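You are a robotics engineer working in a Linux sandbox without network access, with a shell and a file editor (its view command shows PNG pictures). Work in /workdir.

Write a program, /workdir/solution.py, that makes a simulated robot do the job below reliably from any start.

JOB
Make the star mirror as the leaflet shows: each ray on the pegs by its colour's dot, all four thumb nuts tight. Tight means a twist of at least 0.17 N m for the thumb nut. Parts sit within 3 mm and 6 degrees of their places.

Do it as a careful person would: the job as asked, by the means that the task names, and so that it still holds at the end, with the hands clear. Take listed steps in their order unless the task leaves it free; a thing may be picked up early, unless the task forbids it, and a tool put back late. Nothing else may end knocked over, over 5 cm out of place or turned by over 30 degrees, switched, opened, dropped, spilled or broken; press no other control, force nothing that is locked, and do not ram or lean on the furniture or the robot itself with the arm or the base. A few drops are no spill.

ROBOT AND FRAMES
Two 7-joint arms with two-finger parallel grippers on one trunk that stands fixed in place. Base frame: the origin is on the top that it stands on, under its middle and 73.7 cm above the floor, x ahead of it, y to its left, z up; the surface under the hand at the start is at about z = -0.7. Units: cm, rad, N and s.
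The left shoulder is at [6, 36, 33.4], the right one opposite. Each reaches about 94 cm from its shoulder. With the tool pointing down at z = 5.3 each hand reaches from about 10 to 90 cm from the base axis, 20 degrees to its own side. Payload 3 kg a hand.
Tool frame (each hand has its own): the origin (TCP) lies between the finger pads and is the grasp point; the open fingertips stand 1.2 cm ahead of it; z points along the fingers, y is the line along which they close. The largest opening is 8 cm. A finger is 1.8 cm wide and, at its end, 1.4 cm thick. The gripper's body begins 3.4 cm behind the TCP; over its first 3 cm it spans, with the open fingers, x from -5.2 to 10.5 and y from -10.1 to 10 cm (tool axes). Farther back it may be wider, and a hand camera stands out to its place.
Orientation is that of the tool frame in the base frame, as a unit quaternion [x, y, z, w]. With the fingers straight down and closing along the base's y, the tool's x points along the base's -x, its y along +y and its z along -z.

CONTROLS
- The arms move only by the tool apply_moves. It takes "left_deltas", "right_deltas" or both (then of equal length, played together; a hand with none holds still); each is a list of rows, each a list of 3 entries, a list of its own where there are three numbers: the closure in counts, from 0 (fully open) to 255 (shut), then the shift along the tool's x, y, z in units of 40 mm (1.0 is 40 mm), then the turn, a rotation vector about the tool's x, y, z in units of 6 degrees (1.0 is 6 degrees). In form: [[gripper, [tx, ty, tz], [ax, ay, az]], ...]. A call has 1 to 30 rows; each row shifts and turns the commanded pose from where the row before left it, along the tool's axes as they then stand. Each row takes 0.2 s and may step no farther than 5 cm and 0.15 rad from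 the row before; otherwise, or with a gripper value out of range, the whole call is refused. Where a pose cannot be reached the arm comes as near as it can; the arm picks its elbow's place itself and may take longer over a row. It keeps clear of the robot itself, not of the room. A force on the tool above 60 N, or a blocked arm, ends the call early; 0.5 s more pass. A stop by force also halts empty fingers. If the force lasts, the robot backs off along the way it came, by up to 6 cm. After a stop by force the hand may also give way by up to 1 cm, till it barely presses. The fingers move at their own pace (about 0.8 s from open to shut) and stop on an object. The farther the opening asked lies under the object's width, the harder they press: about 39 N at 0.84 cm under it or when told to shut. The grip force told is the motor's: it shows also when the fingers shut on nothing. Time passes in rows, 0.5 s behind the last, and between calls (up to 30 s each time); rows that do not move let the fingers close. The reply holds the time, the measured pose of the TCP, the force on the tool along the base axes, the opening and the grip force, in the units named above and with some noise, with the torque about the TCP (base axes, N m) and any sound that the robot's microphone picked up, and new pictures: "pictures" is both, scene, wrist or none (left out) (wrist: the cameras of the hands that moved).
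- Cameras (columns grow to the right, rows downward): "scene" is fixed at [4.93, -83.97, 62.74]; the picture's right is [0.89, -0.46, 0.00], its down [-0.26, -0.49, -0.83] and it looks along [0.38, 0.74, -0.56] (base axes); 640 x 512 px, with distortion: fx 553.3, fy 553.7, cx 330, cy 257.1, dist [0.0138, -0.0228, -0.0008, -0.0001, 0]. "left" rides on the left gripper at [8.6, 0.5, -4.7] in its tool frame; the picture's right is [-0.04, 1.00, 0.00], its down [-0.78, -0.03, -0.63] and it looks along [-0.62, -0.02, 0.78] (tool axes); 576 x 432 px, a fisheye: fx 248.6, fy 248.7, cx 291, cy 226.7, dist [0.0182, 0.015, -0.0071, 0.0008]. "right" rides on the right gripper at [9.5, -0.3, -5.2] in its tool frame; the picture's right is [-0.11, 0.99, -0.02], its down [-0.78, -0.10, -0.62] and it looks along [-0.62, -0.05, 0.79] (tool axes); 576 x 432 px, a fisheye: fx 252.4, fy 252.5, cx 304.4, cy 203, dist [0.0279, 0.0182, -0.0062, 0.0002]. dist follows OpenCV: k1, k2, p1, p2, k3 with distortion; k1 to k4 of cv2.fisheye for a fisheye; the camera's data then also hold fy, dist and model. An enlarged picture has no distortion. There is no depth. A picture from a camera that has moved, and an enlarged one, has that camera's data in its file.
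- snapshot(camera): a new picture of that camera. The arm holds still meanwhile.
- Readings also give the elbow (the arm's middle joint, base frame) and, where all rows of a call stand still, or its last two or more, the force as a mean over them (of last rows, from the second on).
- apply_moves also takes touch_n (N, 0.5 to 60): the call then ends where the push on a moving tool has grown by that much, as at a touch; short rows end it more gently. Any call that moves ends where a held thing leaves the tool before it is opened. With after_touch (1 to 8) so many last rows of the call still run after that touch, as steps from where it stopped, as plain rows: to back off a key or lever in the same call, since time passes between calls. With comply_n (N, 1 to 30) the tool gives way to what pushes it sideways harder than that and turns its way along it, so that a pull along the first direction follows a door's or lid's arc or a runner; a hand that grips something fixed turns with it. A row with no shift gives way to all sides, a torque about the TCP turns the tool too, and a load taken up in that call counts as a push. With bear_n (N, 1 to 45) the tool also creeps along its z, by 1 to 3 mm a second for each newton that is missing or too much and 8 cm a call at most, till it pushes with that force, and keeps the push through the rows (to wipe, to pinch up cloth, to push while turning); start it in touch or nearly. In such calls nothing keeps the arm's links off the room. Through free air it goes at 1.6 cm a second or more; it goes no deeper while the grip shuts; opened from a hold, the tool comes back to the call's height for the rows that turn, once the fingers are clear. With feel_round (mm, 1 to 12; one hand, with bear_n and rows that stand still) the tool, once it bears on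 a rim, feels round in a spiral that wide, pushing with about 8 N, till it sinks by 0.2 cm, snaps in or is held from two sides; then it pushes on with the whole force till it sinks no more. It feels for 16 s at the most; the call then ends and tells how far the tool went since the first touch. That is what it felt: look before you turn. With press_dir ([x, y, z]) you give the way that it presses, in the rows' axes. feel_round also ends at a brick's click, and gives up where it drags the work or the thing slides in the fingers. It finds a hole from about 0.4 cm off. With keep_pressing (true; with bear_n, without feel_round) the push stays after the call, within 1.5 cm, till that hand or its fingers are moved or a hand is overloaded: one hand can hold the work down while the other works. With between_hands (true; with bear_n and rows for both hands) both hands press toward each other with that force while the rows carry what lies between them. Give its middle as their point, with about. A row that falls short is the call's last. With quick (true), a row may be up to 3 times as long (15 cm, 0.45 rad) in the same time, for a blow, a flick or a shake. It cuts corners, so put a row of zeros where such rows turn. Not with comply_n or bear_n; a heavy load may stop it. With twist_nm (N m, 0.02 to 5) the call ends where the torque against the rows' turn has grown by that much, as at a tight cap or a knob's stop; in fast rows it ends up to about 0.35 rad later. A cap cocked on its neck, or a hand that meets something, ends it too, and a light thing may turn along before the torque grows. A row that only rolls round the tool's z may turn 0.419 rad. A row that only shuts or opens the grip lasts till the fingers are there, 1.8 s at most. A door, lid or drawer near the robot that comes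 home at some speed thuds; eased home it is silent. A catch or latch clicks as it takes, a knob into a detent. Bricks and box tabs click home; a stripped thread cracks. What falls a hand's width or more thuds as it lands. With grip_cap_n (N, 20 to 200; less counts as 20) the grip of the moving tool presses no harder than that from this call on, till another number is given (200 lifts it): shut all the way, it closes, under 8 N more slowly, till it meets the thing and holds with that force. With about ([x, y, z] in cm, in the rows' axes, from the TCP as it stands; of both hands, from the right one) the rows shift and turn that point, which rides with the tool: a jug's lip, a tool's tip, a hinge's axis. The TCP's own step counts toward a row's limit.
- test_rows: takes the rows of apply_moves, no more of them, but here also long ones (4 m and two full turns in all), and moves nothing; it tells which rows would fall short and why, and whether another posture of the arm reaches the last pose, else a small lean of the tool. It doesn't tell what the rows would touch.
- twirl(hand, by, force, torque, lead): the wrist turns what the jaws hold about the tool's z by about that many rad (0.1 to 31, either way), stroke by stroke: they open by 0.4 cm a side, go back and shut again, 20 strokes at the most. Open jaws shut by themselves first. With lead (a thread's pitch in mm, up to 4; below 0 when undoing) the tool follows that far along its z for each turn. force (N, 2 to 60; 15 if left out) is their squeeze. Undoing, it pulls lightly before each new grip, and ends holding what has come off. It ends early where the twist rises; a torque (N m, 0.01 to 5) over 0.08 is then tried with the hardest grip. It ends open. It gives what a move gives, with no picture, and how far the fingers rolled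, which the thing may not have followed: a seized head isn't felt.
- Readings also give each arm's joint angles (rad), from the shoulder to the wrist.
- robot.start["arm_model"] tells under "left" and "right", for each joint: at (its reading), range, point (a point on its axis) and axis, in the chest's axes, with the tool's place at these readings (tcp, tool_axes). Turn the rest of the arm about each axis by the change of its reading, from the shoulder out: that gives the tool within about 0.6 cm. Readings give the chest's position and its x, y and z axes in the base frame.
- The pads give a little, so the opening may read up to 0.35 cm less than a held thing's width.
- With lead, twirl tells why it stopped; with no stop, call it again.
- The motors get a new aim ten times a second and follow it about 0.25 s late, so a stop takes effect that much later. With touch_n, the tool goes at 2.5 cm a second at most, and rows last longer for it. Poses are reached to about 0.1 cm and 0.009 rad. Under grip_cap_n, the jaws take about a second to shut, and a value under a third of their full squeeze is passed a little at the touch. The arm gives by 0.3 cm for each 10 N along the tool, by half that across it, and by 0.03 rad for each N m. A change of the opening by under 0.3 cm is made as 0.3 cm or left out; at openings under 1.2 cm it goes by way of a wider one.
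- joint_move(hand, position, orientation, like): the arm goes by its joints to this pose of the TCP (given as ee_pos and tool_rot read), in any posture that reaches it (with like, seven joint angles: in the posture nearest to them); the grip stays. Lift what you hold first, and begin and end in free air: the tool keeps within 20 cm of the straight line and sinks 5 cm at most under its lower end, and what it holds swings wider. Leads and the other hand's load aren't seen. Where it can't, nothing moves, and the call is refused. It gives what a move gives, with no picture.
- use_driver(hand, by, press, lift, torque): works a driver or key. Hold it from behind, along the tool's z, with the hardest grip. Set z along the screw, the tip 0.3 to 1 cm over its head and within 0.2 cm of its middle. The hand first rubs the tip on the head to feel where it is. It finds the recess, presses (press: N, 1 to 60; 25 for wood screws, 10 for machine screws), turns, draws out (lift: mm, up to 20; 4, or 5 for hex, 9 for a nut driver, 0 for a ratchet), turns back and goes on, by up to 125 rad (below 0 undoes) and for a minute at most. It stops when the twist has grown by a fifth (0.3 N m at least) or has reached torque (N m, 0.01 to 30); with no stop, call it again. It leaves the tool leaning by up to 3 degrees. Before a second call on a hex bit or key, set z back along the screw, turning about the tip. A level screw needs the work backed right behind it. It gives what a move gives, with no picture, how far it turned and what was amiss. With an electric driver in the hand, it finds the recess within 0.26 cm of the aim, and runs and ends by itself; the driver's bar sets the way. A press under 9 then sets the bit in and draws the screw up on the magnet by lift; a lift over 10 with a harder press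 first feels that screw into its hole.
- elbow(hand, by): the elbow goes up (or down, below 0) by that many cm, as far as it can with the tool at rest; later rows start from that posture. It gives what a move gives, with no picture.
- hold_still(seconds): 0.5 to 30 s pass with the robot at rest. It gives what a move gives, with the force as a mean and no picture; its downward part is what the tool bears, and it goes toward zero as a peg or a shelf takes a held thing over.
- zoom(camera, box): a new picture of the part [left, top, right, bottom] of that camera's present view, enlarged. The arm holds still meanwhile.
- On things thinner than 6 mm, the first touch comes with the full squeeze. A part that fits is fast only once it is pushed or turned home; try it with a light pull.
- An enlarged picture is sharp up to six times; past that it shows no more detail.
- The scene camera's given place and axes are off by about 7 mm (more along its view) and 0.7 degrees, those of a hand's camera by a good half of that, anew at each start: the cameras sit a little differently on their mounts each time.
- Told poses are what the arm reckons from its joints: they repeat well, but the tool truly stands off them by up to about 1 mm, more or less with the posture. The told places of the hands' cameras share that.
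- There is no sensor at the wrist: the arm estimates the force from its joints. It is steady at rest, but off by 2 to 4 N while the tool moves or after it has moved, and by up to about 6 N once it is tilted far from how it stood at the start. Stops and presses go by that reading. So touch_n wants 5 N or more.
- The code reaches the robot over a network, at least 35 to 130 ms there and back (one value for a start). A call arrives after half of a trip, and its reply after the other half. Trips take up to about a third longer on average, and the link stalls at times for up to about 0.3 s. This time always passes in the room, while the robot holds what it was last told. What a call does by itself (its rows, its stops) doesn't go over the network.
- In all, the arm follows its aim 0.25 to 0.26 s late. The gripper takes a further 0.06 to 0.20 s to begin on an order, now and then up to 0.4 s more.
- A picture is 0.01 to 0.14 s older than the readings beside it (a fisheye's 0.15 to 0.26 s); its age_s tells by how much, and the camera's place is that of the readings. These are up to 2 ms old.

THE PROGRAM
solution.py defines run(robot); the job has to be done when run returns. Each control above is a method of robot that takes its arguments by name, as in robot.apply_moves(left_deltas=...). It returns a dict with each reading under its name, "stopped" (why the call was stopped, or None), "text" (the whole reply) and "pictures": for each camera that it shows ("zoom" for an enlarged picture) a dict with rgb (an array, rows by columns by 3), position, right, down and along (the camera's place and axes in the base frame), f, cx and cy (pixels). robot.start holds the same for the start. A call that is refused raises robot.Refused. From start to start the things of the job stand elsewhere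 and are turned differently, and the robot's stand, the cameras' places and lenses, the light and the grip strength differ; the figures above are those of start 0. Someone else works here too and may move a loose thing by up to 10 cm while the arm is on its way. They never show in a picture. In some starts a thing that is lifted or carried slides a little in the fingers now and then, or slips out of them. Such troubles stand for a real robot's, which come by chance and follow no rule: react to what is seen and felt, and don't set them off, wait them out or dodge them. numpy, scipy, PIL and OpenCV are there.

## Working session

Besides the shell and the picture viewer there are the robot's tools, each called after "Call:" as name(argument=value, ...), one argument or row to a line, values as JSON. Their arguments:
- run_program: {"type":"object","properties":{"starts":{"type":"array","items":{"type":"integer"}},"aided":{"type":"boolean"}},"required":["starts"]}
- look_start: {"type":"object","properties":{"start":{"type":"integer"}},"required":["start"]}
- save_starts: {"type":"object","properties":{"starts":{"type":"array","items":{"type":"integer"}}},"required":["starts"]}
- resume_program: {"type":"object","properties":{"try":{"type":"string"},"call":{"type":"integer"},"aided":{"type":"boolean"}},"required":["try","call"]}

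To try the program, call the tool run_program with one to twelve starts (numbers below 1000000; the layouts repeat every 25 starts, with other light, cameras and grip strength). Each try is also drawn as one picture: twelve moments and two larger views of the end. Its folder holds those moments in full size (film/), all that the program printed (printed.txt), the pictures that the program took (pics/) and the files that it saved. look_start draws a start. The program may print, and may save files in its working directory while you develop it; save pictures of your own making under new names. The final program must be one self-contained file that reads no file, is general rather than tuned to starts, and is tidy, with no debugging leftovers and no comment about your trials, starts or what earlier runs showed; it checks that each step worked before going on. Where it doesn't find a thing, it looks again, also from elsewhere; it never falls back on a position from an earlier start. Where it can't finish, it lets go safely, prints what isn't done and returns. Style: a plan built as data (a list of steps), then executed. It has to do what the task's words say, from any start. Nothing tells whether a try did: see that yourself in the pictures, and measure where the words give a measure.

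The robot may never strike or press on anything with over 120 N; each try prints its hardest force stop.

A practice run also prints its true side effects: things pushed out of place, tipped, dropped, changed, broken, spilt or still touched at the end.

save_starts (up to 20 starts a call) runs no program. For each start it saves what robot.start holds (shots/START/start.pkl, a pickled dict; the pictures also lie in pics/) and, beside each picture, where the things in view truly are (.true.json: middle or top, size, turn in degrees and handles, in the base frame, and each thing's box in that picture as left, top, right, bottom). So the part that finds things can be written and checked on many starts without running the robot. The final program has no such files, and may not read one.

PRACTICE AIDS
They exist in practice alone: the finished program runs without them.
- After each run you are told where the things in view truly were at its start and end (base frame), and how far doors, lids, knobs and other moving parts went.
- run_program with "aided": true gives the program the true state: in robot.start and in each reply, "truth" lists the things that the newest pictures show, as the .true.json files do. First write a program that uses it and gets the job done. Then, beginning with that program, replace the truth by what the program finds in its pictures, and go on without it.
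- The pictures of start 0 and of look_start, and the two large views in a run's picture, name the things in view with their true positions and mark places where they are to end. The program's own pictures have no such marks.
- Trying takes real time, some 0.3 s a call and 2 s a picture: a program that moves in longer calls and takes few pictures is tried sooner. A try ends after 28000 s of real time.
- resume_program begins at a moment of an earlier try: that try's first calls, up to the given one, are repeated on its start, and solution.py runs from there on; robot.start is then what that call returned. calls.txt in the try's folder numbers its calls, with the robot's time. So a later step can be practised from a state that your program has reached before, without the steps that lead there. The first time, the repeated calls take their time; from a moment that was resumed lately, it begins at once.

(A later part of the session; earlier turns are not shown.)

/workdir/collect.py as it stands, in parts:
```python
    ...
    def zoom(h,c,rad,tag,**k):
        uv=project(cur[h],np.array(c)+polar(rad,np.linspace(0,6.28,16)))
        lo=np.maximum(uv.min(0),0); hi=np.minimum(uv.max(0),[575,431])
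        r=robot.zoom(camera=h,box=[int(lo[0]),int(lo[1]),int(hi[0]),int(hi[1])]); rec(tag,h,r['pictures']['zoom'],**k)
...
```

```bash
cd /workdir && cut -c1-220 runs/013_start29/log.txt | head -70; ls runs/012_start29 | head -20; ls runs/012_start29/film
```

```text
clock: 450.6
left_ee_pos: [42.75, 3.05, 4.61]
left_tool_rot: [0.266, 0.964, 0.001, -0.005]
left_ft_force: [0.9, -0.8, 1.2]
left_moment: [0.25, 0.13, 0.13]
left_width: 2.16
left_grip_force: 46.9
left_joint angles: [0.702, 0.417, 0.024, 2.388, -0.024, 0.346, 0.208]
left_elbow: [21.4, 22.7, 58.89]
right_ee_pos: [39.05, -28.79, 45.02]
right_tool_rot: [0.001, 0.966, 0.001, -0.259]
right_ft_force: [-0.3, 1.3, -1.6]
right_moment: [0.01, 0.01, 0.23]
right_width: 3.89
right_grip_force: 0.0
right_joint angles: [0.105, -0.346, 0.045, 2.093, 0.094, 1.911, 0.154]
right_elbow: [3.09, -35.91, 65.9]
left joints allow a turn about the tool's z of: [4.538, -2.618]
chest position: [-0.01, 0.01, 33.4]
chest axes: [[1.0, 0.0, 0.0], [0.0, 1.0, 0.0], [0.0, 0.0, 1.0]]
head pan, tilt: [0.113, 1.063]
stopped in row 17 (left hand): the force on the tool changed by as much as was asked; the commanded pose now lies on the row's line, as far along as the tool got
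rest 451.5 [42.75  3.05  4.61] [1.2, -1.0, 1.0] [0.27, 0.13, 0.16] 2.19 19.9 [ 0.7   0.02 -0.02  0.21]  ["left joints allow a turn about the tool's z of: [4.538, -2.618]"]
first 452.9 [42.7   3.03  4.6 ] [0.7, -3.4, 0.3] [-0.06, 0.21, 0.07] 2.19 20.7 [ 0.43  0.26 -0.3  -0.79]  ["left joints allow a turn about the tool's z of: [3.316, -3.84]"]
back 457.0 [42.72  3.11  4.63] [1.8, 0.2, -0.6] [0.05, 0.22, -0.05] 2.99 0.1 [ 1.94 -1.12  1.3   2.07]  ["left hand out of reach, approached as far as the arm can: row 11 (row 11: the arm would meet the robot's body; sho
shut 458.4 [42.71  3.1   4.62] [1.2, 0.4, -0.5] [0.01, 0.18, -0.06] 2.19 16.5 [ 1.94 -1.12  1.3   2.07]  ["left joints allow a turn about the tool's z of: [6.283, 0.0]"]
turn 459.3 [42.71  3.1   4.62] [0.8, 0.0, 0.0] [0.1, 0.12, 0.0] 2.19 16.4 [ 1.93 -1.11  1.29  1.96] stopped in row 2 (left hand): the torque grew by the amount asked; the ["left joints allow a turn about the tool's z of:
back 460.4 [42.73  3.11  4.63] [0.8, 0.1, 1.0] [0.09, 0.15, 0.03] 2.99 0.2 [ 1.95 -1.13  1.31  2.07]  ["left hand out of reach, approached as far as the arm can: row 2 (row 2: the arm would meet the robot's body; short b
shut 462.5 [42.71  3.03  4.63] [-0.2, 2.6, 1.8] [0.01, 0.03, 0.03] 2.16 47.1 [ 1.95 -1.13  1.31  2.08]  ["left joints allow a turn about the tool's z of: [6.283, 0.0]"]
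slow 465.2 [42.76  3.05  4.62] [-0.5, -0.3, 1.5] [0.04, 0.01, 0.1] 2.16 47.2 [ 1.91 -1.08  1.26  1.31] stopped in row 9 (left hand): the torque grew by the amount asked; the ["left joints allow a turn about the tool's z 
back 467.2 [42.75  3.02  4.6 ] [2.1, 0.0, 2.2] [0.05, 0.28, 0.08] 2.96 0.1 [ 1.96 -1.14  1.32  2.07]  ['left hand out of reach, approached as far as the arm can: row 6 (row 6: joint 7 at its end (1 is at the shoulder); s
shut 468.5 [42.72  3.    4.59] [0.5, -0.5, 1.6] [0.01, 0.29, 0.01] 2.16 46.8 [ 1.96 -1.13  1.32  2.07]  ["left joints allow a turn about the tool's z of: [6.283, 0.0]"]
step 469.8 [42.72  3.    4.59] [1.0, -0.4, 0.0] [0.17, 0.13, -0.09] 2.16 46.7 [ 1.95 -1.13  1.32  2.02]  ["left joints allow a turn about the tool's z of: [6.283, 0.0]"]
[{'name': 'thumb nut', 'centre': [42.7, 3.0, 3.6], 'size': [2.4, 2.4, 1.3], 'yaw': 54.0, 'tilt': 0, 'foot_top_z': [3.0, 4.2]}, {'name': 'eight-sided backboard', 'centre': [38.5, 3.5, 2.1], 'size': [21.9, 21.9, 2.9], 'yaw
step 471.2 [42.72  3.    4.59] [0.9, -0.3, 2.2] [-0.03, 0.08, -0.02] 2.16 47.4 [ 1.95 -1.13  1.31  1.96]  ["left joints allow a turn about the tool's z of: [6.283, 0.0]"]
step 472.6 [42.72  3.    4.59] [0.3, -0.2, -0.5] [0.04, -0.16, -0.05] 2.16 47.5 [ 1.95 -1.12  1.31  1.9 ]  ["left joints allow a turn about the tool's z of: [6.283, -0.175]"]
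step 473.9 [42.72  3.    4.59] [1.2, -0.7, 0.6] [0.01, 0.0, 0.04] 2.16 46.9 [ 1.94 -1.12  1.3   1.84]  ["left joints allow a turn about the tool's z of: [6.283, -0.175]"]
step 475.3 [42.73  3.    4.59] [1.5, -0.9, 0.0] [0.03, 0.26, -0.02] 2.16 47.0 [ 1.94 -1.12  1.3   1.78]  ["left joints allow a turn about the tool's z of: [6.283, -0.175]"]
step 476.6 [42.73  3.    4.59] [0.7, 0.0, 1.1] [0.09, 0.09, 0.02] 2.16 46.8 [ 1.94 -1.12  1.3   1.72]  ["left joints allow a turn about the tool's z of: [6.283, -0.349]"]
step 478.0 [42.73  3.    4.59] [1.3, -0.1, -0.5] [0.17, 0.12, -0.15] 2.16 47.0 [ 1.94 -1.11  1.29  1.66]  ["left joints allow a turn about the tool's z of: [6.283, -0.349]"]
[{'name': 'thumb nut', 'centre': [42.7, 3.0, 3.6], 'size': [2.4, 2.4, 1.3], 'yaw': 34.0, 'tilt': 0, 'foot_top_z': [3.0, 4.2]}, {'name': 'eight-sided backboard', 'centre': [38.5, 3.5, 2.1], 'size': [21.9, 21.9, 2.9], 'yaw
step 479.3 [42.73  3.    4.59] [2.5, 0.0, 1.4] [-0.11, 0.22, 0.07] 2.16 47.1 [ 1.93 -1.11  1.29  1.61]  ["left joints allow a turn about the tool's z of: [6.283, -0.349]"]
step 480.7 [42.73  3.    4.59] [1.2, -1.0, -0.6] [0.15, 0.16, 0.02] 2.16 47.5 [ 1.93 -1.1   1.28  1.55]  ["left joints allow a turn about the tool's z of: [6.283, -0.524]"]
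step 482.0 [42.73  3.    4.59] [2.5, 0.1, 0.5] [-0.01, 0.31, -0.03] 2.16 46.7 [ 1.93 -1.1   1.28  1.49]  ["left joints allow a turn about the tool's z of: [6.283, -0.524]"]
step 483.4 [42.73  3.    4.58] [-0.1, 0.2, 0.2] [0.02, -0.05, -0.1] 2.16 47.6 [ 1.92 -1.1   1.27  1.44]  ["left joints allow a turn about the tool's z of: [6.283, -0.524]"]
step 484.7 [42.74  3.01  4.58] [-0.7, -0.3, 0.4] [-0.01, -0.16, 0.01] 2.16 46.5 [ 1.92 -1.09  1.27  1.37]  ["left joints allow a turn about the tool's z of: [6.283, -0.698]"]
step 486.1 [42.74  3.    4.58] [0.8, -0.2, -0.1] [0.06, -0.02, 0.09] 2.16 46.6 [ 1.92 -1.1   1.28  1.3 ]  ["left joints allow a turn about the tool's z of: [6.283, -0.698]"]
[{'name': 'thumb nut', 'centre': [42.7, 3.0, 3.6], 'size': [2.4, 2.4, 1.3], 'yaw': 13.0, 'tilt': 0, 'foot_top_z': [3.0, 4.2]}, {'name': 'eight-sided backboard', 'centre': [38.5, 3.5, 2.1], 'size': [21.9, 21.9, 2.9], 'yaw
step 487.4 [42.74  3.    4.58] [1.0, -0.6, 0.0] [-0.06, 0.1, 0.19] 2.16 47.0 [ 1.92 -1.09  1.27  1.25]  ["left joints allow a turn about the tool's z of: [6.283, -0.698]"]
step 488.8 [42.74  3.    4.58] [0.3, 0.4, -0.5] [-0.09, 0.12, 0.03] 2.16 47.1 [ 1.91 -1.09  1.27  1.19]  ["left joints allow a turn about the tool's z of: [6.283, -0.873]"]
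step 490.1 [42.75  3.    4.58] [1.5, -1.0, 0.2] [0.01, 0.09, 0.09] 2.16 47.3 [ 1.91 -1.08  1.26  1.13]  ["left joints allow a turn about the tool's z of: [6.283, -0.873]"]
step 491.5 [42.75  3.    4.58] [1.8, -0.2, 1.7] [0.05, 0.19, 0.03] 2.16 46.7 [ 1.9  -1.08  1.25  1.08]  ["left joints allow a turn about the tool's z of: [6.283, -0.873]"]
step 493.6 [42.74  3.    4.6 ] [1.3, -1.8, 1.0] [0.15, -0.06, 0.05] 2.16 47.1 [ 1.9  -1.07  1.24  1.02]  ["left joints allow a turn about the tool's z of: [6.283, -1.047]"]
step 494.9 [42.75  3.    4.62] [0.6, -1.1, -0.7] [0.09, -0.1, 0.03] 2.16 47.2 [ 1.9  -1.08  1.25  0.96]  ["left joints allow a turn about the tool's z of: [6.109, -1.047]"]
[{'name': 'thumb nut', 'centre': [42.7, 3.0, 3.6], 'size': [2.4, 2.4, 1.3], 'yaw': -8.0, 'tilt': 0, 'foot_top_z': [3.0, 4.3]}, {'name': 'eight-sided backboard', 'centre': [38.5, 3.5, 2.2], 'size': [21.9, 21.9, 2.9], 'yaw
step 496.3 [42.73  2.99  4.64] [1.2, -0.4, 1.7] [-0.06, 0.08, 0.02] 2.16 47.1 [ 1.9  -1.07  1.24  0.9 ]  ["left joints allow a turn about the tool's z of: [6.109, -1.047]"]
step 497.7 [42.73  2.98  4.65] [0.7, -0.3, -0.5] [0.09, -0.01, 0.07] 2.16 46.5 [ 1.89 -1.06  1.24  0.84]  ["left joints allow a turn about the tool's z of: [6.109, -1.222]"]
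step 499.0 [42.75  3.05  4.6 ] [1.2, -0.4, -0.2] [0.03, -0.08, 0.05] 2.16 47.0 [ 1.88 -1.06  1.23  0.78]  ["left joints allow a turn about the tool's z of: [5.934, -1.222]"]
step 500.4 [42.75  3.04  4.64] [1.0, -1.5, -0.9] [0.17, 0.08, -0.03] 2.16 46.9 [ 1.88 -1.05  1.22  0.72]  ["left joints allow a turn about the tool's z of: [5.934, -1.222]"]
step 501.7 [42.77  3.06  4.65] [1.4, 1.0, -0.2] [-0.19, -0.02, 0.03] 2.16 46.8 [ 1.87 -1.04  1.22  0.67]  ["left joints allow a turn about the tool's z of: [5.934, -1.396]"]
step 503.0 [42.77  3.05  4.63] [2.1, -0.6, -0.6] [0.15, 0.14, -0.07] 2.16 46.9 [ 1.88 -1.05  1.22  0.61]  ["left joints allow a turn about the tool's z of: [5.76, -1.396]"]
[{'name': 'thumb nut', 'centre': [42.7, 3.0, 3.6], 'size': [2.4, 2.4, 1.3], 'yaw': -29.0, 'tilt': 0, 'foot_top_z': [3.0, 4.3]}, {'name': 'eight-sided backboard', 'centre': [38.5, 3.5, 2.2], 'size': [21.9, 21.9, 2.9], 'ya
step 504.4 [42.77  3.04  4.63] [0.3, 0.0, -0.9] [0.15, -0.07, 0.1] 2.16 47.3 [ 1.87 -1.04  1.21  0.56]  ["left joints allow a turn about the tool's z of: [5.76, -1.396]"]
step 505.8 [42.75  3.02  4.64] [1.3, 0.2, 0.7] [0.1, 0.1, -0.01] 2.16 46.8 [ 1.87 -1.03  1.21  0.49]  ["left joints allow a turn about the tool's z of: [5.76, -1.571]"]
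step 507.1 [42.76  3.02  4.62] [1.5, 0.4, 0.1] [0.14, 0.12, 0.01] 2.16 46.8 [ 1.86 -1.03  1.2   0.44]  ["left joints allow a turn about the tool's z of: [5.585, -1.571]"]
step 508.6 [42.77  3.02  4.64] [1.5, 0.2, -0.1] [-0.04, -0.03, 0.08] 2.16 46.8 [ 1.86 -1.02  1.19  0.38]  ["left joints allow a turn about the tool's z of: [5.585, -1.571]"]
step 509.9 [42.78  3.04  4.66] [0.5, -0.9, 0.3] [0.1, -0.13, 0.01] 2.16 46.7 [ 1.86 -1.03  1.19  0.32]  ["left joints allow a turn about the tool's z of: [5.411, -1.745]"]
step 511.2 [42.78  3.03  4.6 ] [1.0, -0.1, -0.8] [0.22, 0.01, -0.02] 2.16 47.1 [ 1.85 -1.02  1.18  0.27]  ["left joints allow a turn about the tool's z of: [5.411, -1.745]"]
[{'name': 'thumb nut', 'centre': [42.7, 3.0, 3.6], 'size': [2.4, 2.4, 1.3], 'yaw': -49.0, 'tilt': 0, 'foot_top_z': [3.0, 4.2]}, {'name': 'eight-sided backboard', 'centre': [38.5, 3.6, 2.2], 'size': [21.9, 21.9, 2.9], 'ya
step 512.6 [42.77  3.02  4.63] [3.2, -0.1, 0.5] [-0.07, 0.18, -0.05] 2.16 46.7 [ 1.84 -1.01  1.18  0.21]  ["left joints allow a turn about the tool's z of: [5.411, -1.92]"]
calls.txt
film
film.png
log.txt
pics
printed.txt
solution.py
v0008.jpg
v0011.jpg
v0014.jpg
v0017.jpg
v0020.jpg
v0023.jpg
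v0026.jpg
v0036.jpg
v0039.jpg
v0042.jpg
v0045.jpg
v0048.jpg
v0051.jpg
00_0s.png
01_23s.png
02_60s.png
03_83s.png
04_107s.png
05_133s.png
06_188s.png
07_237s.png
08_294s.png
09_365s.png
10_575s.png
11_727s.png
```

```bash
cd /workdir && ls pics | head; ls shots; ls runs/012_start29/pics | head -20; cat shots/*/pics/000_scene.true.json 2>/dev/null | head -c 600; cat mont.py
```

```text
0
1
10
11
2
25
26
27
28
29
3
30
31
32
33
34
35
36
4
5
50
51
52
55
6
7
8
9
000_left.json
000_left.png
000_right.json
000_right.png
000_scene.json
000_scene.png
007_left.json
007_left.png
008_right.json
008_right.png
009_zoom.json
009_zoom.png
012_zoom.json
012_zoom.png
016_zoom.json
016_zoom.png
019_zoom.json
019_zoom.png
023_zoom.json
023_zoom.png
{"time_s": 0.0, "things": [{"name": "forked ray", "centre": [28.1, 21.5, 1.1], "size": [10.4, 5.8, 0.4], "yaw": 15.0, "tilt": 0, "foot_top_z": [0.9, 1.3], "box": [172, 212, 218, 234]}, {"name": "forked ray", "centre": [31.0, -22.4, 1.1], "size": [10.4, 5.8, 0.4], "yaw": -166.0, "tilt": 0, "foot_top_z": [0.9, 1.3], "box": [256, 326, 315, 365]}, {"name": "forked ray", "centre": [45.6, -29.5, 1.1], "size": [10.4, 5.8, 0.4], "yaw": 16.0, "tilt": 0, "foot_top_z": [0.9, 1.3], "box": [365, 319, 419, 358]}, {"name": "forked ray", "centre": [44.6, -21.1, 1.1], "size": [10.4, 5.8, 0.4], "yaw": -1.0, "tiimport sys,cv2,numpy as np
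def mont(ims,cols=3,out='m.png',scale=1):
    ims=[cv2.imread(i) if isinstance(i,str) else i for i in ims]
    ims=[cv2.cvtColor(i,cv2.COLOR_GRAY2BGR) if i.ndim==2 else i for i in ims]
    if scale!=1: ims=[cv2.resize(i,None,fx=scale,fy=scale,interpolation=cv2.INTER_AREA if scale<1 else cv2.INTER_CUBIC) for i in ims]
    h=max(i.shape[0] for i in ims);w=max(i.shape[1] for i in ims)
    cols=min(cols,len(ims))
    rows=(len(ims)+cols-1)//cols
    M=np.zeros((rows*h,cols*w,3),np.uint8)
    for k,i in enumerate(ims): M[k//cols*h:k//cols*h+i.shape[0],k%cols*w:k%cols*w+i.shape[1]]=i
    cv2.imwrite(out,M)
if __name__=='__main__':
    mont(sys.argv[3:],int(sys.argv[1]),scale=float(sys.argv[2]))
```

View /workdir/runs/012_start29/film.png

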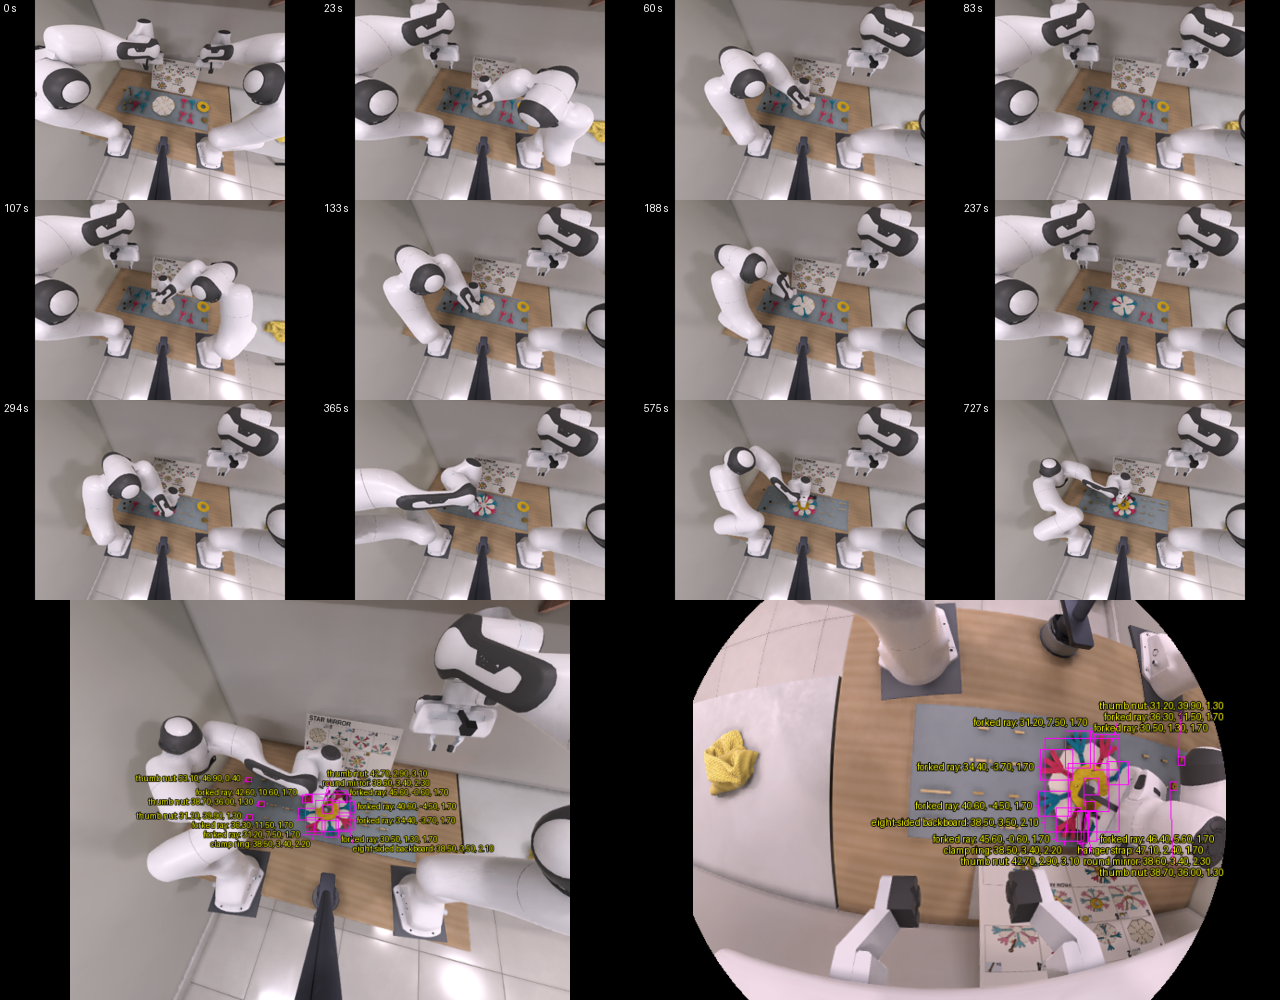

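```bash
cd /workdir && python3 mont.py 3 0.6 runs/012_start29/v0{374,388,394,399,405,411}.jpg; sed -n 394,414p runs/012_start29/calls.txt | cut -c1-260
```

```text
394 445.7 s zoom
395 446.5 s apply_moves
396 450.6 s apply_moves
397 514.0 s twirl
398 515.0 s apply_moves
399 515.0 s zoom
400 575.0 s twirl
401 576.1 s apply_moves
402 576.1 s zoom
403 627.2 s twirl
404 628.3 s apply_moves
405 628.4 s zoom
406 691.1 s twirl
407 692.2 s apply_moves
408 692.2 s zoom
409 722.4 s twirl
410 723.8 s apply_moves
411 723.8 s zoom
412 725.1 s apply_moves
413 726.6 s apply_moves
```

View /workdir/m.png

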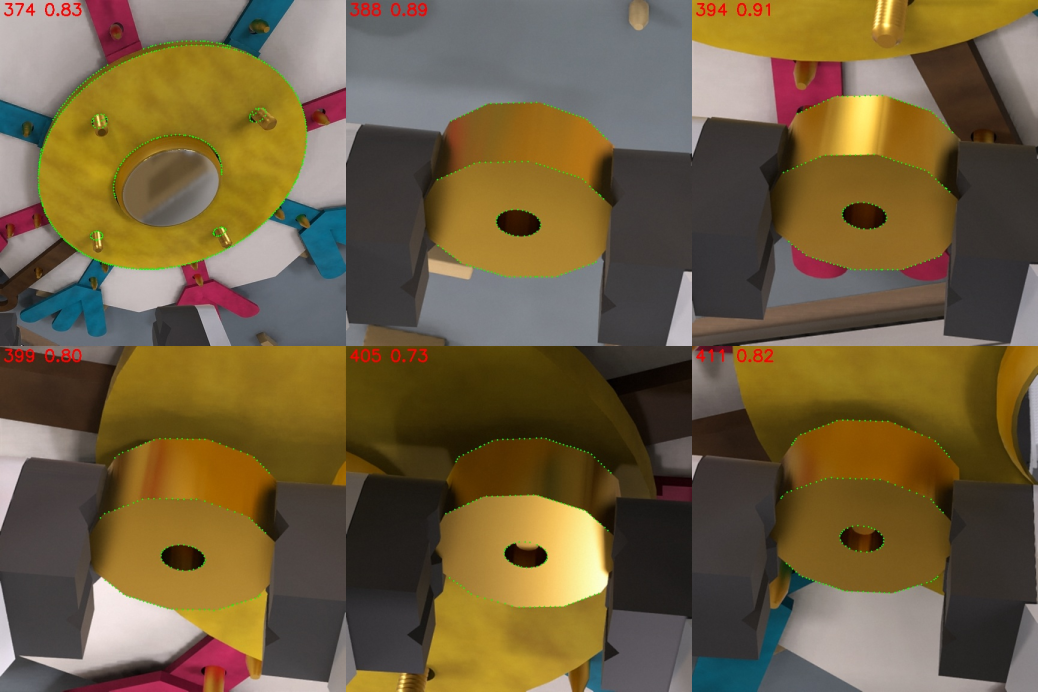

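```bash
cd /workdir && cat > solution.py <<'EOF'
import numpy as np,sys,time
def run(robot):
    sys.stdout=open('log.txt','w')
    Z=[0,0,0]; U=np.radians(6)
    def roll(g,a,n,dz=0): return [[g,[0,0,dz/4/n],[0,0,a/n/U]]]*n
    def truth():
        T=robot.zoom(camera='left',box=[200,150,380,330])['truth']
        return [(t['name'][:5],t['yaw'],t['centre']) for t in T if 'nut' in t['name'] and t['centre'][1]<20 or 'back' in t['name']]
    def show(tag,r): print(tag,'%.1f'%r['clock'],np.round(r['left_ee_pos'],2),r['left_ft_force'],r['left_moment'],r['left_width'],np.round(r['left_joint angles'],2)[[0,2,4,6]],(r['stopped'] or '')[:70],[l[-40:] for l in r['text'].split('\n') if not l.startswith(('left_','right_','clock','chest','head','stopped'))],flush=True)
    for by in (31,15.7):
        show('tw',robot.twirl(hand='left',by=by,force=20,torque=.25,lead=.8)); print(truth())
    for s in range(4):
        show('back',robot.apply_moves(left_deltas=[[150,Z,Z]]+roll(150,-2.618,14)))
        show('shut',robot.apply_moves(left_deltas=[[255,Z,Z]]*2,grip_cap_n=200))
        n=5 if s==0 else 15
        for k in range(n):
            r=robot.apply_moves(left_deltas=roll(255,2.618/n,int(45/n)))
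            h=robot.hold_still(seconds=1)
            print(s,k,r['left_moment'][2],h['left_moment'],h['left_ft_force'],h['left_width'],r['stopped'],[l for l in (r['text']+h['text']).split('\n') if 'sound' in l or 'heard' in l],truth(),flush=True)
EOF
```

```text
(no output)
```

Call:
resume_program(
  try="012_start29",
  call=396,
  aided=true,
)

```text
start 29: the program ran to its end; ended at 739 s after 162 calls; force stops 0; side effects: sm nut1 is still touched; picture: runs/014_start29/film.png
truly, at the start (base frame, cm): forked ray middle [33.7, 22.7, 1.6], turned -5.0 degrees; forked ray middle [34.7, 30.9, 1.6], turned -14.0 degrees; forked ray middle [48.2, 21.1, 1.6], turned 5.0 degrees; forked ray middle [29.1, -13.9, 1.6], turned -24.0 degrees; forked ray middle [49.5, 29.5, 1.6], turned 159.0 degrees; forked ray middle [27.9, -22.1, 1.6], turned 168.0 degrees; forked ray middle [42.2, -23.9, 1.6], turned -1.0 degrees; forked ray middle [42.8, -15.9, 1.6], turned -8.0 degrees; hanger strap middle [51.1, 39.2, 1.6], turned -70.0 degrees; round mirror middle [27.6, -34.5, 1.5], turned -120.0 degrees; clamp ring middle [40.8, -34.0, 1.7], turned -107.0 degrees; thumb nut middle [31.2, 39.9, 1.3], turned 88.0 degrees; thumb nut middle [36.3, 41.4, 1.3], turned -161.0 degrees; thumb nut middle [38.7, 36.0, 1.3], turned -40.0 degrees; thumb nut middle [53.1, 46.9, 0.4], turned -80.0 degrees; leaflet middle [65.2, -4.1, 13.5], turned -98.0 degrees
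truly, at the end (base frame, cm): forked ray middle [30.4, 1.6, 1.7], turned -168.0 degrees; forked ray middle [45.5, -0.7, 1.7], turned -31.0 degrees; forked ray middle [40.4, -4.5, 1.7], turned -77.0 degrees; forked ray middle [34.2, -3.5, 1.7], turned -121.0 degrees; forked ray middle [36.5, 11.6, 1.7], turned 103.0 degrees; forked ray middle [31.3, 7.8, 1.7], turned 149.0 degrees; forked ray middle [46.5, 5.5, 1.7], turned 12.0 degrees; forked ray middle [42.8, 10.6, 1.7], turned 58.0 degrees; hanger strap middle [47.0, 2.2, 1.7], turned -99.0 degrees; round mirror middle [38.4, 3.4, 2.3], turned -74.0 degrees; clamp ring middle [38.4, 3.5, 2.2], turned -99.0 degrees; thumb nut middle [31.2, 39.9, 1.3], turned 88.0 degrees; thumb nut middle [42.7, 2.9, 3.1], turned -144.0 degrees; thumb nut middle [38.7, 36.0, 1.3], turned -40.0 degrees; thumb nut middle [53.1, 46.9, 0.4], turned -80.0 degrees; eight-sided backboard middle [38.5, 3.5, 2.1], turned -99.0 degrees
```

```bash
cd /workdir && cut -c1-260 runs/014_start29/log.txt | sed "s/'thumb', //; s/'eight', //"
```

```text
tw 514.0 [42.62  2.98  4.38] [1.2, 0.6, 1.1] [-0.01, 0.15, 0.07] 3.49 [-0.24  0.86 -1.03 -3.3 ]  ['fingers rolled: 19.897', 'strokes: 7']
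[(111.0, [42.6, 3.0, 3.4]), (-97.0, [38.4, 3.5, 2.1])]
tw 575.3 [42.59  2.97  4.35] [1.6, -1.3, -1.0] [0.12, 0.0, -0.07] 3.49 [-0.24  0.87 -1.06 -3.28]  ['fingers rolled: 15.708', 'strokes: 6']
[(-69.0, [42.6, 3.0, 3.2]), (-97.0, [38.4, 3.5, 2.1])]
back 578.9 [42.63  2.93  4.34] [1.7, -0.2, 0.6] [-0.01, 0.16, 0.19] 3.2 [ 0.2   0.46 -0.6  -0.95]  ["n about the tool's z of: [2.967, -4.189]"]
shut 580.1 [42.62  2.94  4.34] [0.8, 0.7, 0.8] [-0.05, 0.09, 0.17] 2.28 [ 0.19  0.46 -0.6  -0.96]  ["n about the tool's z of: [2.967, -4.189]"]
0 0 0.11 [-0.02, -0.04, 0.11] [0.9, -0.8, -2.5] 2.28 None [] [(-99.0, [42.7, 3.0, 3.2]), (-97.0, [38.4, 3.5, 2.1])]
0 1 -0.1 [0.1, 0.11, -0.05] [0.5, -0.6, 0.2] 2.28 None [] [(-129.0, [42.6, 3.0, 3.2]), (-97.0, [38.4, 3.5, 2.1])]
0 2 0.04 [0.04, 0.12, 0.04] [1.5, -1.2, -0.1] 2.28 None [] [(-158.0, [42.7, 2.9, 3.2]), (-98.0, [38.4, 3.5, 2.1])]
0 3 0.01 [0.08, 0.16, 0.02] [1.0, -0.8, 0.0] 2.28 None [] [(172.0, [42.6, 2.9, 3.2]), (-98.0, [38.4, 3.5, 2.1])]
0 4 0.04 [0.04, 0.09, 0.03] [2.1, -0.4, 0.4] 2.28 None [] [(143.0, [42.6, 2.9, 3.2]), (-98.0, [38.4, 3.5, 2.1])]
back 603.9 [42.6   2.94  4.33] [0.7, -0.4, 1.4] [0.06, 0.05, 0.1] 3.26 [ 0.2   0.46 -0.6  -0.95]  ["n about the tool's z of: [2.967, -4.189]"]
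shut 605.0 [42.6   2.95  4.34] [1.7, -0.4, 1.1] [0.06, 0.04, 0.04] 2.28 [ 0.2   0.46 -0.6  -0.95]  ["n about the tool's z of: [2.967, -4.189]"]
1 0 -0.09 [0.35, 0.26, -0.09] [1.3, -0.6, 2.5] 2.26 None [] [(130.0, [42.6, 2.9, 3.2]), (-97.0, [38.4, 3.5, 2.1])]
1 1 -0.05 [0.07, 0.06, -0.02] [1.7, 0.3, 4.0] 2.26 None [] [(120.0, [42.6, 2.9, 3.2]), (-97.0, [38.4, 3.5, 2.1])]
1 2 -0.06 [0.01, 0.12, -0.06] [0.9, -0.2, 3.6] 2.26 None [] [(110.0, [42.7, 2.9, 3.2]), (-97.0, [38.4, 3.5, 2.1])]
1 3 0.14 [0.25, 0.09, 0.15] [0.2, -1.7, 3.5] 2.26 None [] [(100.0, [42.7, 2.9, 3.1]), (-97.0, [38.4, 3.5, 2.1])]
1 4 0.07 [0.14, 0.15, 0.05] [1.7, 0.6, 3.5] 2.26 None [] [(90.0, [42.7, 2.9, 3.1]), (-97.0, [38.4, 3.5, 2.1])]
1 5 -0.02 [0.08, 0.07, -0.02] [0.3, -1.0, 3.2] 2.26 None [] [(80.0, [42.7, 2.9, 3.1]), (-97.0, [38.4, 3.5, 2.1])]
1 6 0.11 [0.19, 0.08, 0.09] [0.7, 0.2, 4.3] 2.26 None [] [(70.0, [42.7, 2.9, 3.1]), (-97.0, [38.4, 3.5, 2.1])]
1 7 0.05 [0.09, 0.22, 0.08] [0.5, -0.5, 4.1] 2.24 None [] [(60.0, [42.7, 2.9, 3.1]), (-97.0, [38.4, 3.5, 2.1])]
1 8 -0.02 [0.17, 0.13, -0.01] [1.5, -0.2, 4.3] 2.24 None [] [(50.0, [42.7, 2.9, 3.1]), (-97.0, [38.4, 3.5, 2.1])]
1 9 0.1 [0.11, 0.21, 0.13] [0.6, -0.1, 2.2] 2.24 None [] [(40.0, [42.7, 2.9, 3.1]), (-97.0, [38.5, 3.5, 2.1])]
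1 10 -0.25 [0.0, 0.22, -0.2] [2.0, 0.6, 3.7] 2.24 None [] [(30.0, [42.7, 2.9, 3.1]), (-97.0, [38.5, 3.5, 2.1])]
1 11 -0.15 [0.09, 0.1, -0.12] [2.0, -0.4, 3.6] 2.24 None [] [(19.0, [42.7, 2.9, 3.1]), (-97.0, [38.5, 3.5, 2.1])]
1 12 -0.01 [0.14, 0.3, 0.02] [3.0, -0.7, 3.1] 2.24 None [] [(10.0, [42.7, 2.9, 3.1]), (-97.0, [38.4, 3.5, 2.1])]
1 13 -0.04 [-0.05, 0.21, -0.06] [2.6, 0.8, 3.2] 2.24 None [] [(-1.0, [42.7, 2.9, 3.1]), (-98.0, [38.4, 3.5, 2.1])]
1 14 0.04 [0.1, 0.04, 0.05] [0.9, 0.3, 4.4] 2.24 None [] [(-11.0, [42.7, 2.9, 3.1]), (-98.0, [38.4, 3.5, 2.1])]
back 650.1 [42.65  2.91  4.3 ] [1.1, -0.1, 1.7] [0.21, 0.01, -0.11] 3.25 [ 0.19  0.46 -0.59 -0.96]  ["n about the tool's z of: [2.967, -4.189]"]
shut 651.2 [42.58  2.9   4.34] [1.5, 0.6, 2.0] [-0.04, 0.18, -0.12] 2.12 [ 0.19  0.47 -0.59 -0.97]  ["n about the tool's z of: [2.967, -4.189]"]
2 0 0.09 [0.09, 0.21, 0.09] [0.9, 0.0, 3.8] 2.12 None [] [(-20.0, [42.7, 3.0, 3.1]), (-97.0, [38.5, 3.5, 2.1])]
2 1 -0.07 [-0.08, 0.11, -0.1] [2.0, 0.9, -0.2] 2.12 None [] [(-30.0, [42.7, 3.0, 3.1]), (-97.0, [38.5, 3.5, 2.1])]
2 2 0.07 [0.25, 0.17, 0.07] [2.0, -1.2, 0.1] 2.12 None [] [(-39.0, [42.7, 3.0, 3.1]), (-97.0, [38.5, 3.5, 2.1])]
2 3 -0.04 [0.25, 0.01, -0.02] [-1.1, -2.4, 0.9] 2.12 None [] [(-49.0, [42.7, 3.0, 3.1]), (-97.0, [38.5, 3.5, 2.1])]
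2 4 0.07 [0.17, 0.12, 0.02] [1.9, -0.7, -0.1] 2.12 None [] [(-59.0, [42.7, 3.0, 3.1]), (-97.0, [38.5, 3.5, 2.1])]
2 5 0.05 [-0.12, 0.14, 0.02] [2.1, 0.3, 0.9] 2.12 None [] [(-69.0, [42.7, 2.9, 3.1]), (-97.0, [38.5, 3.5, 2.1])]
2 6 0.13 [0.05, 0.23, 0.04] [1.9, -0.7, -0.4] 2.12 None [] [(-79.0, [42.7, 2.9, 3.1]), (-98.0, [38.5, 3.5, 2.1])]
2 7 0.11 [0.1, 0.02, 0.01] [1.7, -2.8, 0.2] 2.12 None [] [(-89.0, [42.7, 2.9, 3.1]), (-99.0, [38.5, 3.5, 2.1])]
2 8 0.34 [0.05, 0.17, 0.02] [0.9, 0.7, 3.1] 2.12 None [] [(-99.0, [42.7, 2.8, 3.1]), (-99.0, [38.5, 3.5, 2.1])]
2 9 0.27 [0.12, 0.17, 0.07] [2.0, 0.7, 3.0] 2.12 None [] [(-108.0, [42.7, 2.8, 3.1]), (-99.0, [38.5, 3.5, 2.1])]
2 10 0.24 [-0.03, 0.2, 0.16] [2.9, 0.7, 1.6] 2.12 None [] [(-117.0, [42.7, 2.8, 3.1]), (-99.0, [38.5, 3.5, 2.1])]
2 11 0.45 [0.03, 0.06, 0.14] [0.9, -0.1, 5.0] 2.14 None [] [(-126.0, [42.7, 2.8, 3.1]), (-99.0, [38.5, 3.5, 2.1])]
2 12 0.55 [0.14, 0.33, 0.27] [1.7, 0.0, 3.8] 2.14 None [] [(-135.0, [42.7, 2.8, 3.1]), (-99.0, [38.5, 3.5, 2.1])]
2 13 0.41 [-0.02, -0.11, 0.28] [2.7, -1.0, 3.0] 2.24 None [] [(-136.0, [42.7, 2.8, 3.1]), (-99.0, [38.5, 3.5, 2.1])]
2 14 0.26 [0.0, 0.26, 0.14] [5.1, 0.3, 4.5] 2.28 None [] [(-136.0, [42.7, 2.8, 3.1]), (-99.0, [38.5, 3.5, 2.1])]
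back 696.4 [42.59  2.93  4.32] [1.3, -0.3, -0.1] [0.07, 0.03, 0.0] 3.28 [ 0.19  0.46 -0.59 -0.96]  ["n about the tool's z of: [2.967, -4.189]"]
shut 698.0 [42.67  2.92  4.33] [4.7, -2.0, 0.0] [0.11, 0.22, 0.07] 2.19 [ 0.19  0.46 -0.59 -0.96]  ["n about the tool's z of: [2.967, -4.189]"]
3 0 0.39 [0.19, 0.32, 0.22] [4.1, -0.6, 2.2] 2.28 None [] [(-137.0, [42.7, 2.9, 3.1]), (-99.0, [38.5, 3.5, 2.1])]
3 1 0.13 [-0.06, 0.09, 0.14] [3.7, -2.0, 2.7] 2.28 None [] [(-137.0, [42.7, 2.9, 3.1]), (-99.0, [38.5, 3.5, 2.1])]
3 2 0.04 [0.05, 0.29, 0.06] [3.4, -2.3, 3.8] 2.19 None [] [(-137.0, [42.7, 2.9, 3.1]), (-99.0, [38.5, 3.5, 2.1])]
3 3 0.27 [0.06, 0.16, 0.12] [2.2, -3.0, 2.8] 2.12 None [] [(-138.0, [42.7, 2.9, 3.1]), (-99.0, [38.5, 3.5, 2.1])]
3 4 0.44 [0.29, 0.05, 0.22] [3.1, -5.0, 3.7] 2.23 None [] [(-139.0, [42.7, 2.9, 3.1]), (-99.0, [38.5, 3.5, 2.1])]
3 5 0.27 [0.0, 0.01, 0.28] [-1.2, -4.0, 3.1] 2.28 None [] [(-140.0, [42.7, 2.9, 3.1]), (-99.0, [38.5, 3.5, 2.1])]
3 6 0.05 [-0.12, 0.09, -0.01] [0.4, -0.2, 4.1] 2.26 None [] [(-140.0, [42.7, 2.9, 3.1]), (-99.0, [38.5, 3.5, 2.1])]
3 7 -0.04 [-0.15, 0.21, -0.06] [0.4, 0.4, 4.1] 2.16 None [] [(-139.0, [42.7, 2.9, 3.1]), (-99.0, [38.5, 3.5, 2.1])]
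3 8 0.54 [0.14, 0.06, 0.28] [0.4, -0.4, 3.8] 2.14 None [] [(-141.0, [42.7, 2.9, 3.1]), (-99.0, [38.5, 3.5, 2.1])]
3 9 0.4 [0.08, 0.05, 0.18] [2.4, 0.1, 2.8] 2.24 None [] [(-142.0, [42.7, 2.9, 3.1]), (-99.0, [38.5, 3.5, 2.1])]
3 10 0.24 [0.02, 0.12, 0.18] [1.8, 0.3, 2.6] 2.28 None [] [(-142.0, [42.7, 2.9, 3.1]), (-99.0, [38.5, 3.5, 2.1])]
3 11 0.11 [0.12, -0.01, 0.09] [1.2, -0.3, 3.2] 2.24 None [] [(-142.0, [42.7, 2.9, 3.1]), (-99.0, [38.5, 3.5, 2.1])]
3 12 -0.06 [0.05, 0.08, -0.08] [2.6, -0.3, 3.1] 2.14 None [] [(-142.0, [42.7, 2.9, 3.1]), (-99.0, [38.5, 3.5, 2.1])]
3 13 0.44 [0.05, 0.07, 0.16] [3.5, -0.6, 3.0] 2.18 None [] [(-143.0, [42.7, 2.9, 3.1]), (-99.0, [38.5, 3.5, 2.1])]
3 14 0.36 [-0.07, 0.17, 0.18] [4.1, 0.8, 3.1] 2.24 None [] [(-144.0, [42.7, 2.9, 3.1]), (-99.0, [38.5, 3.5, 2.1])]
```

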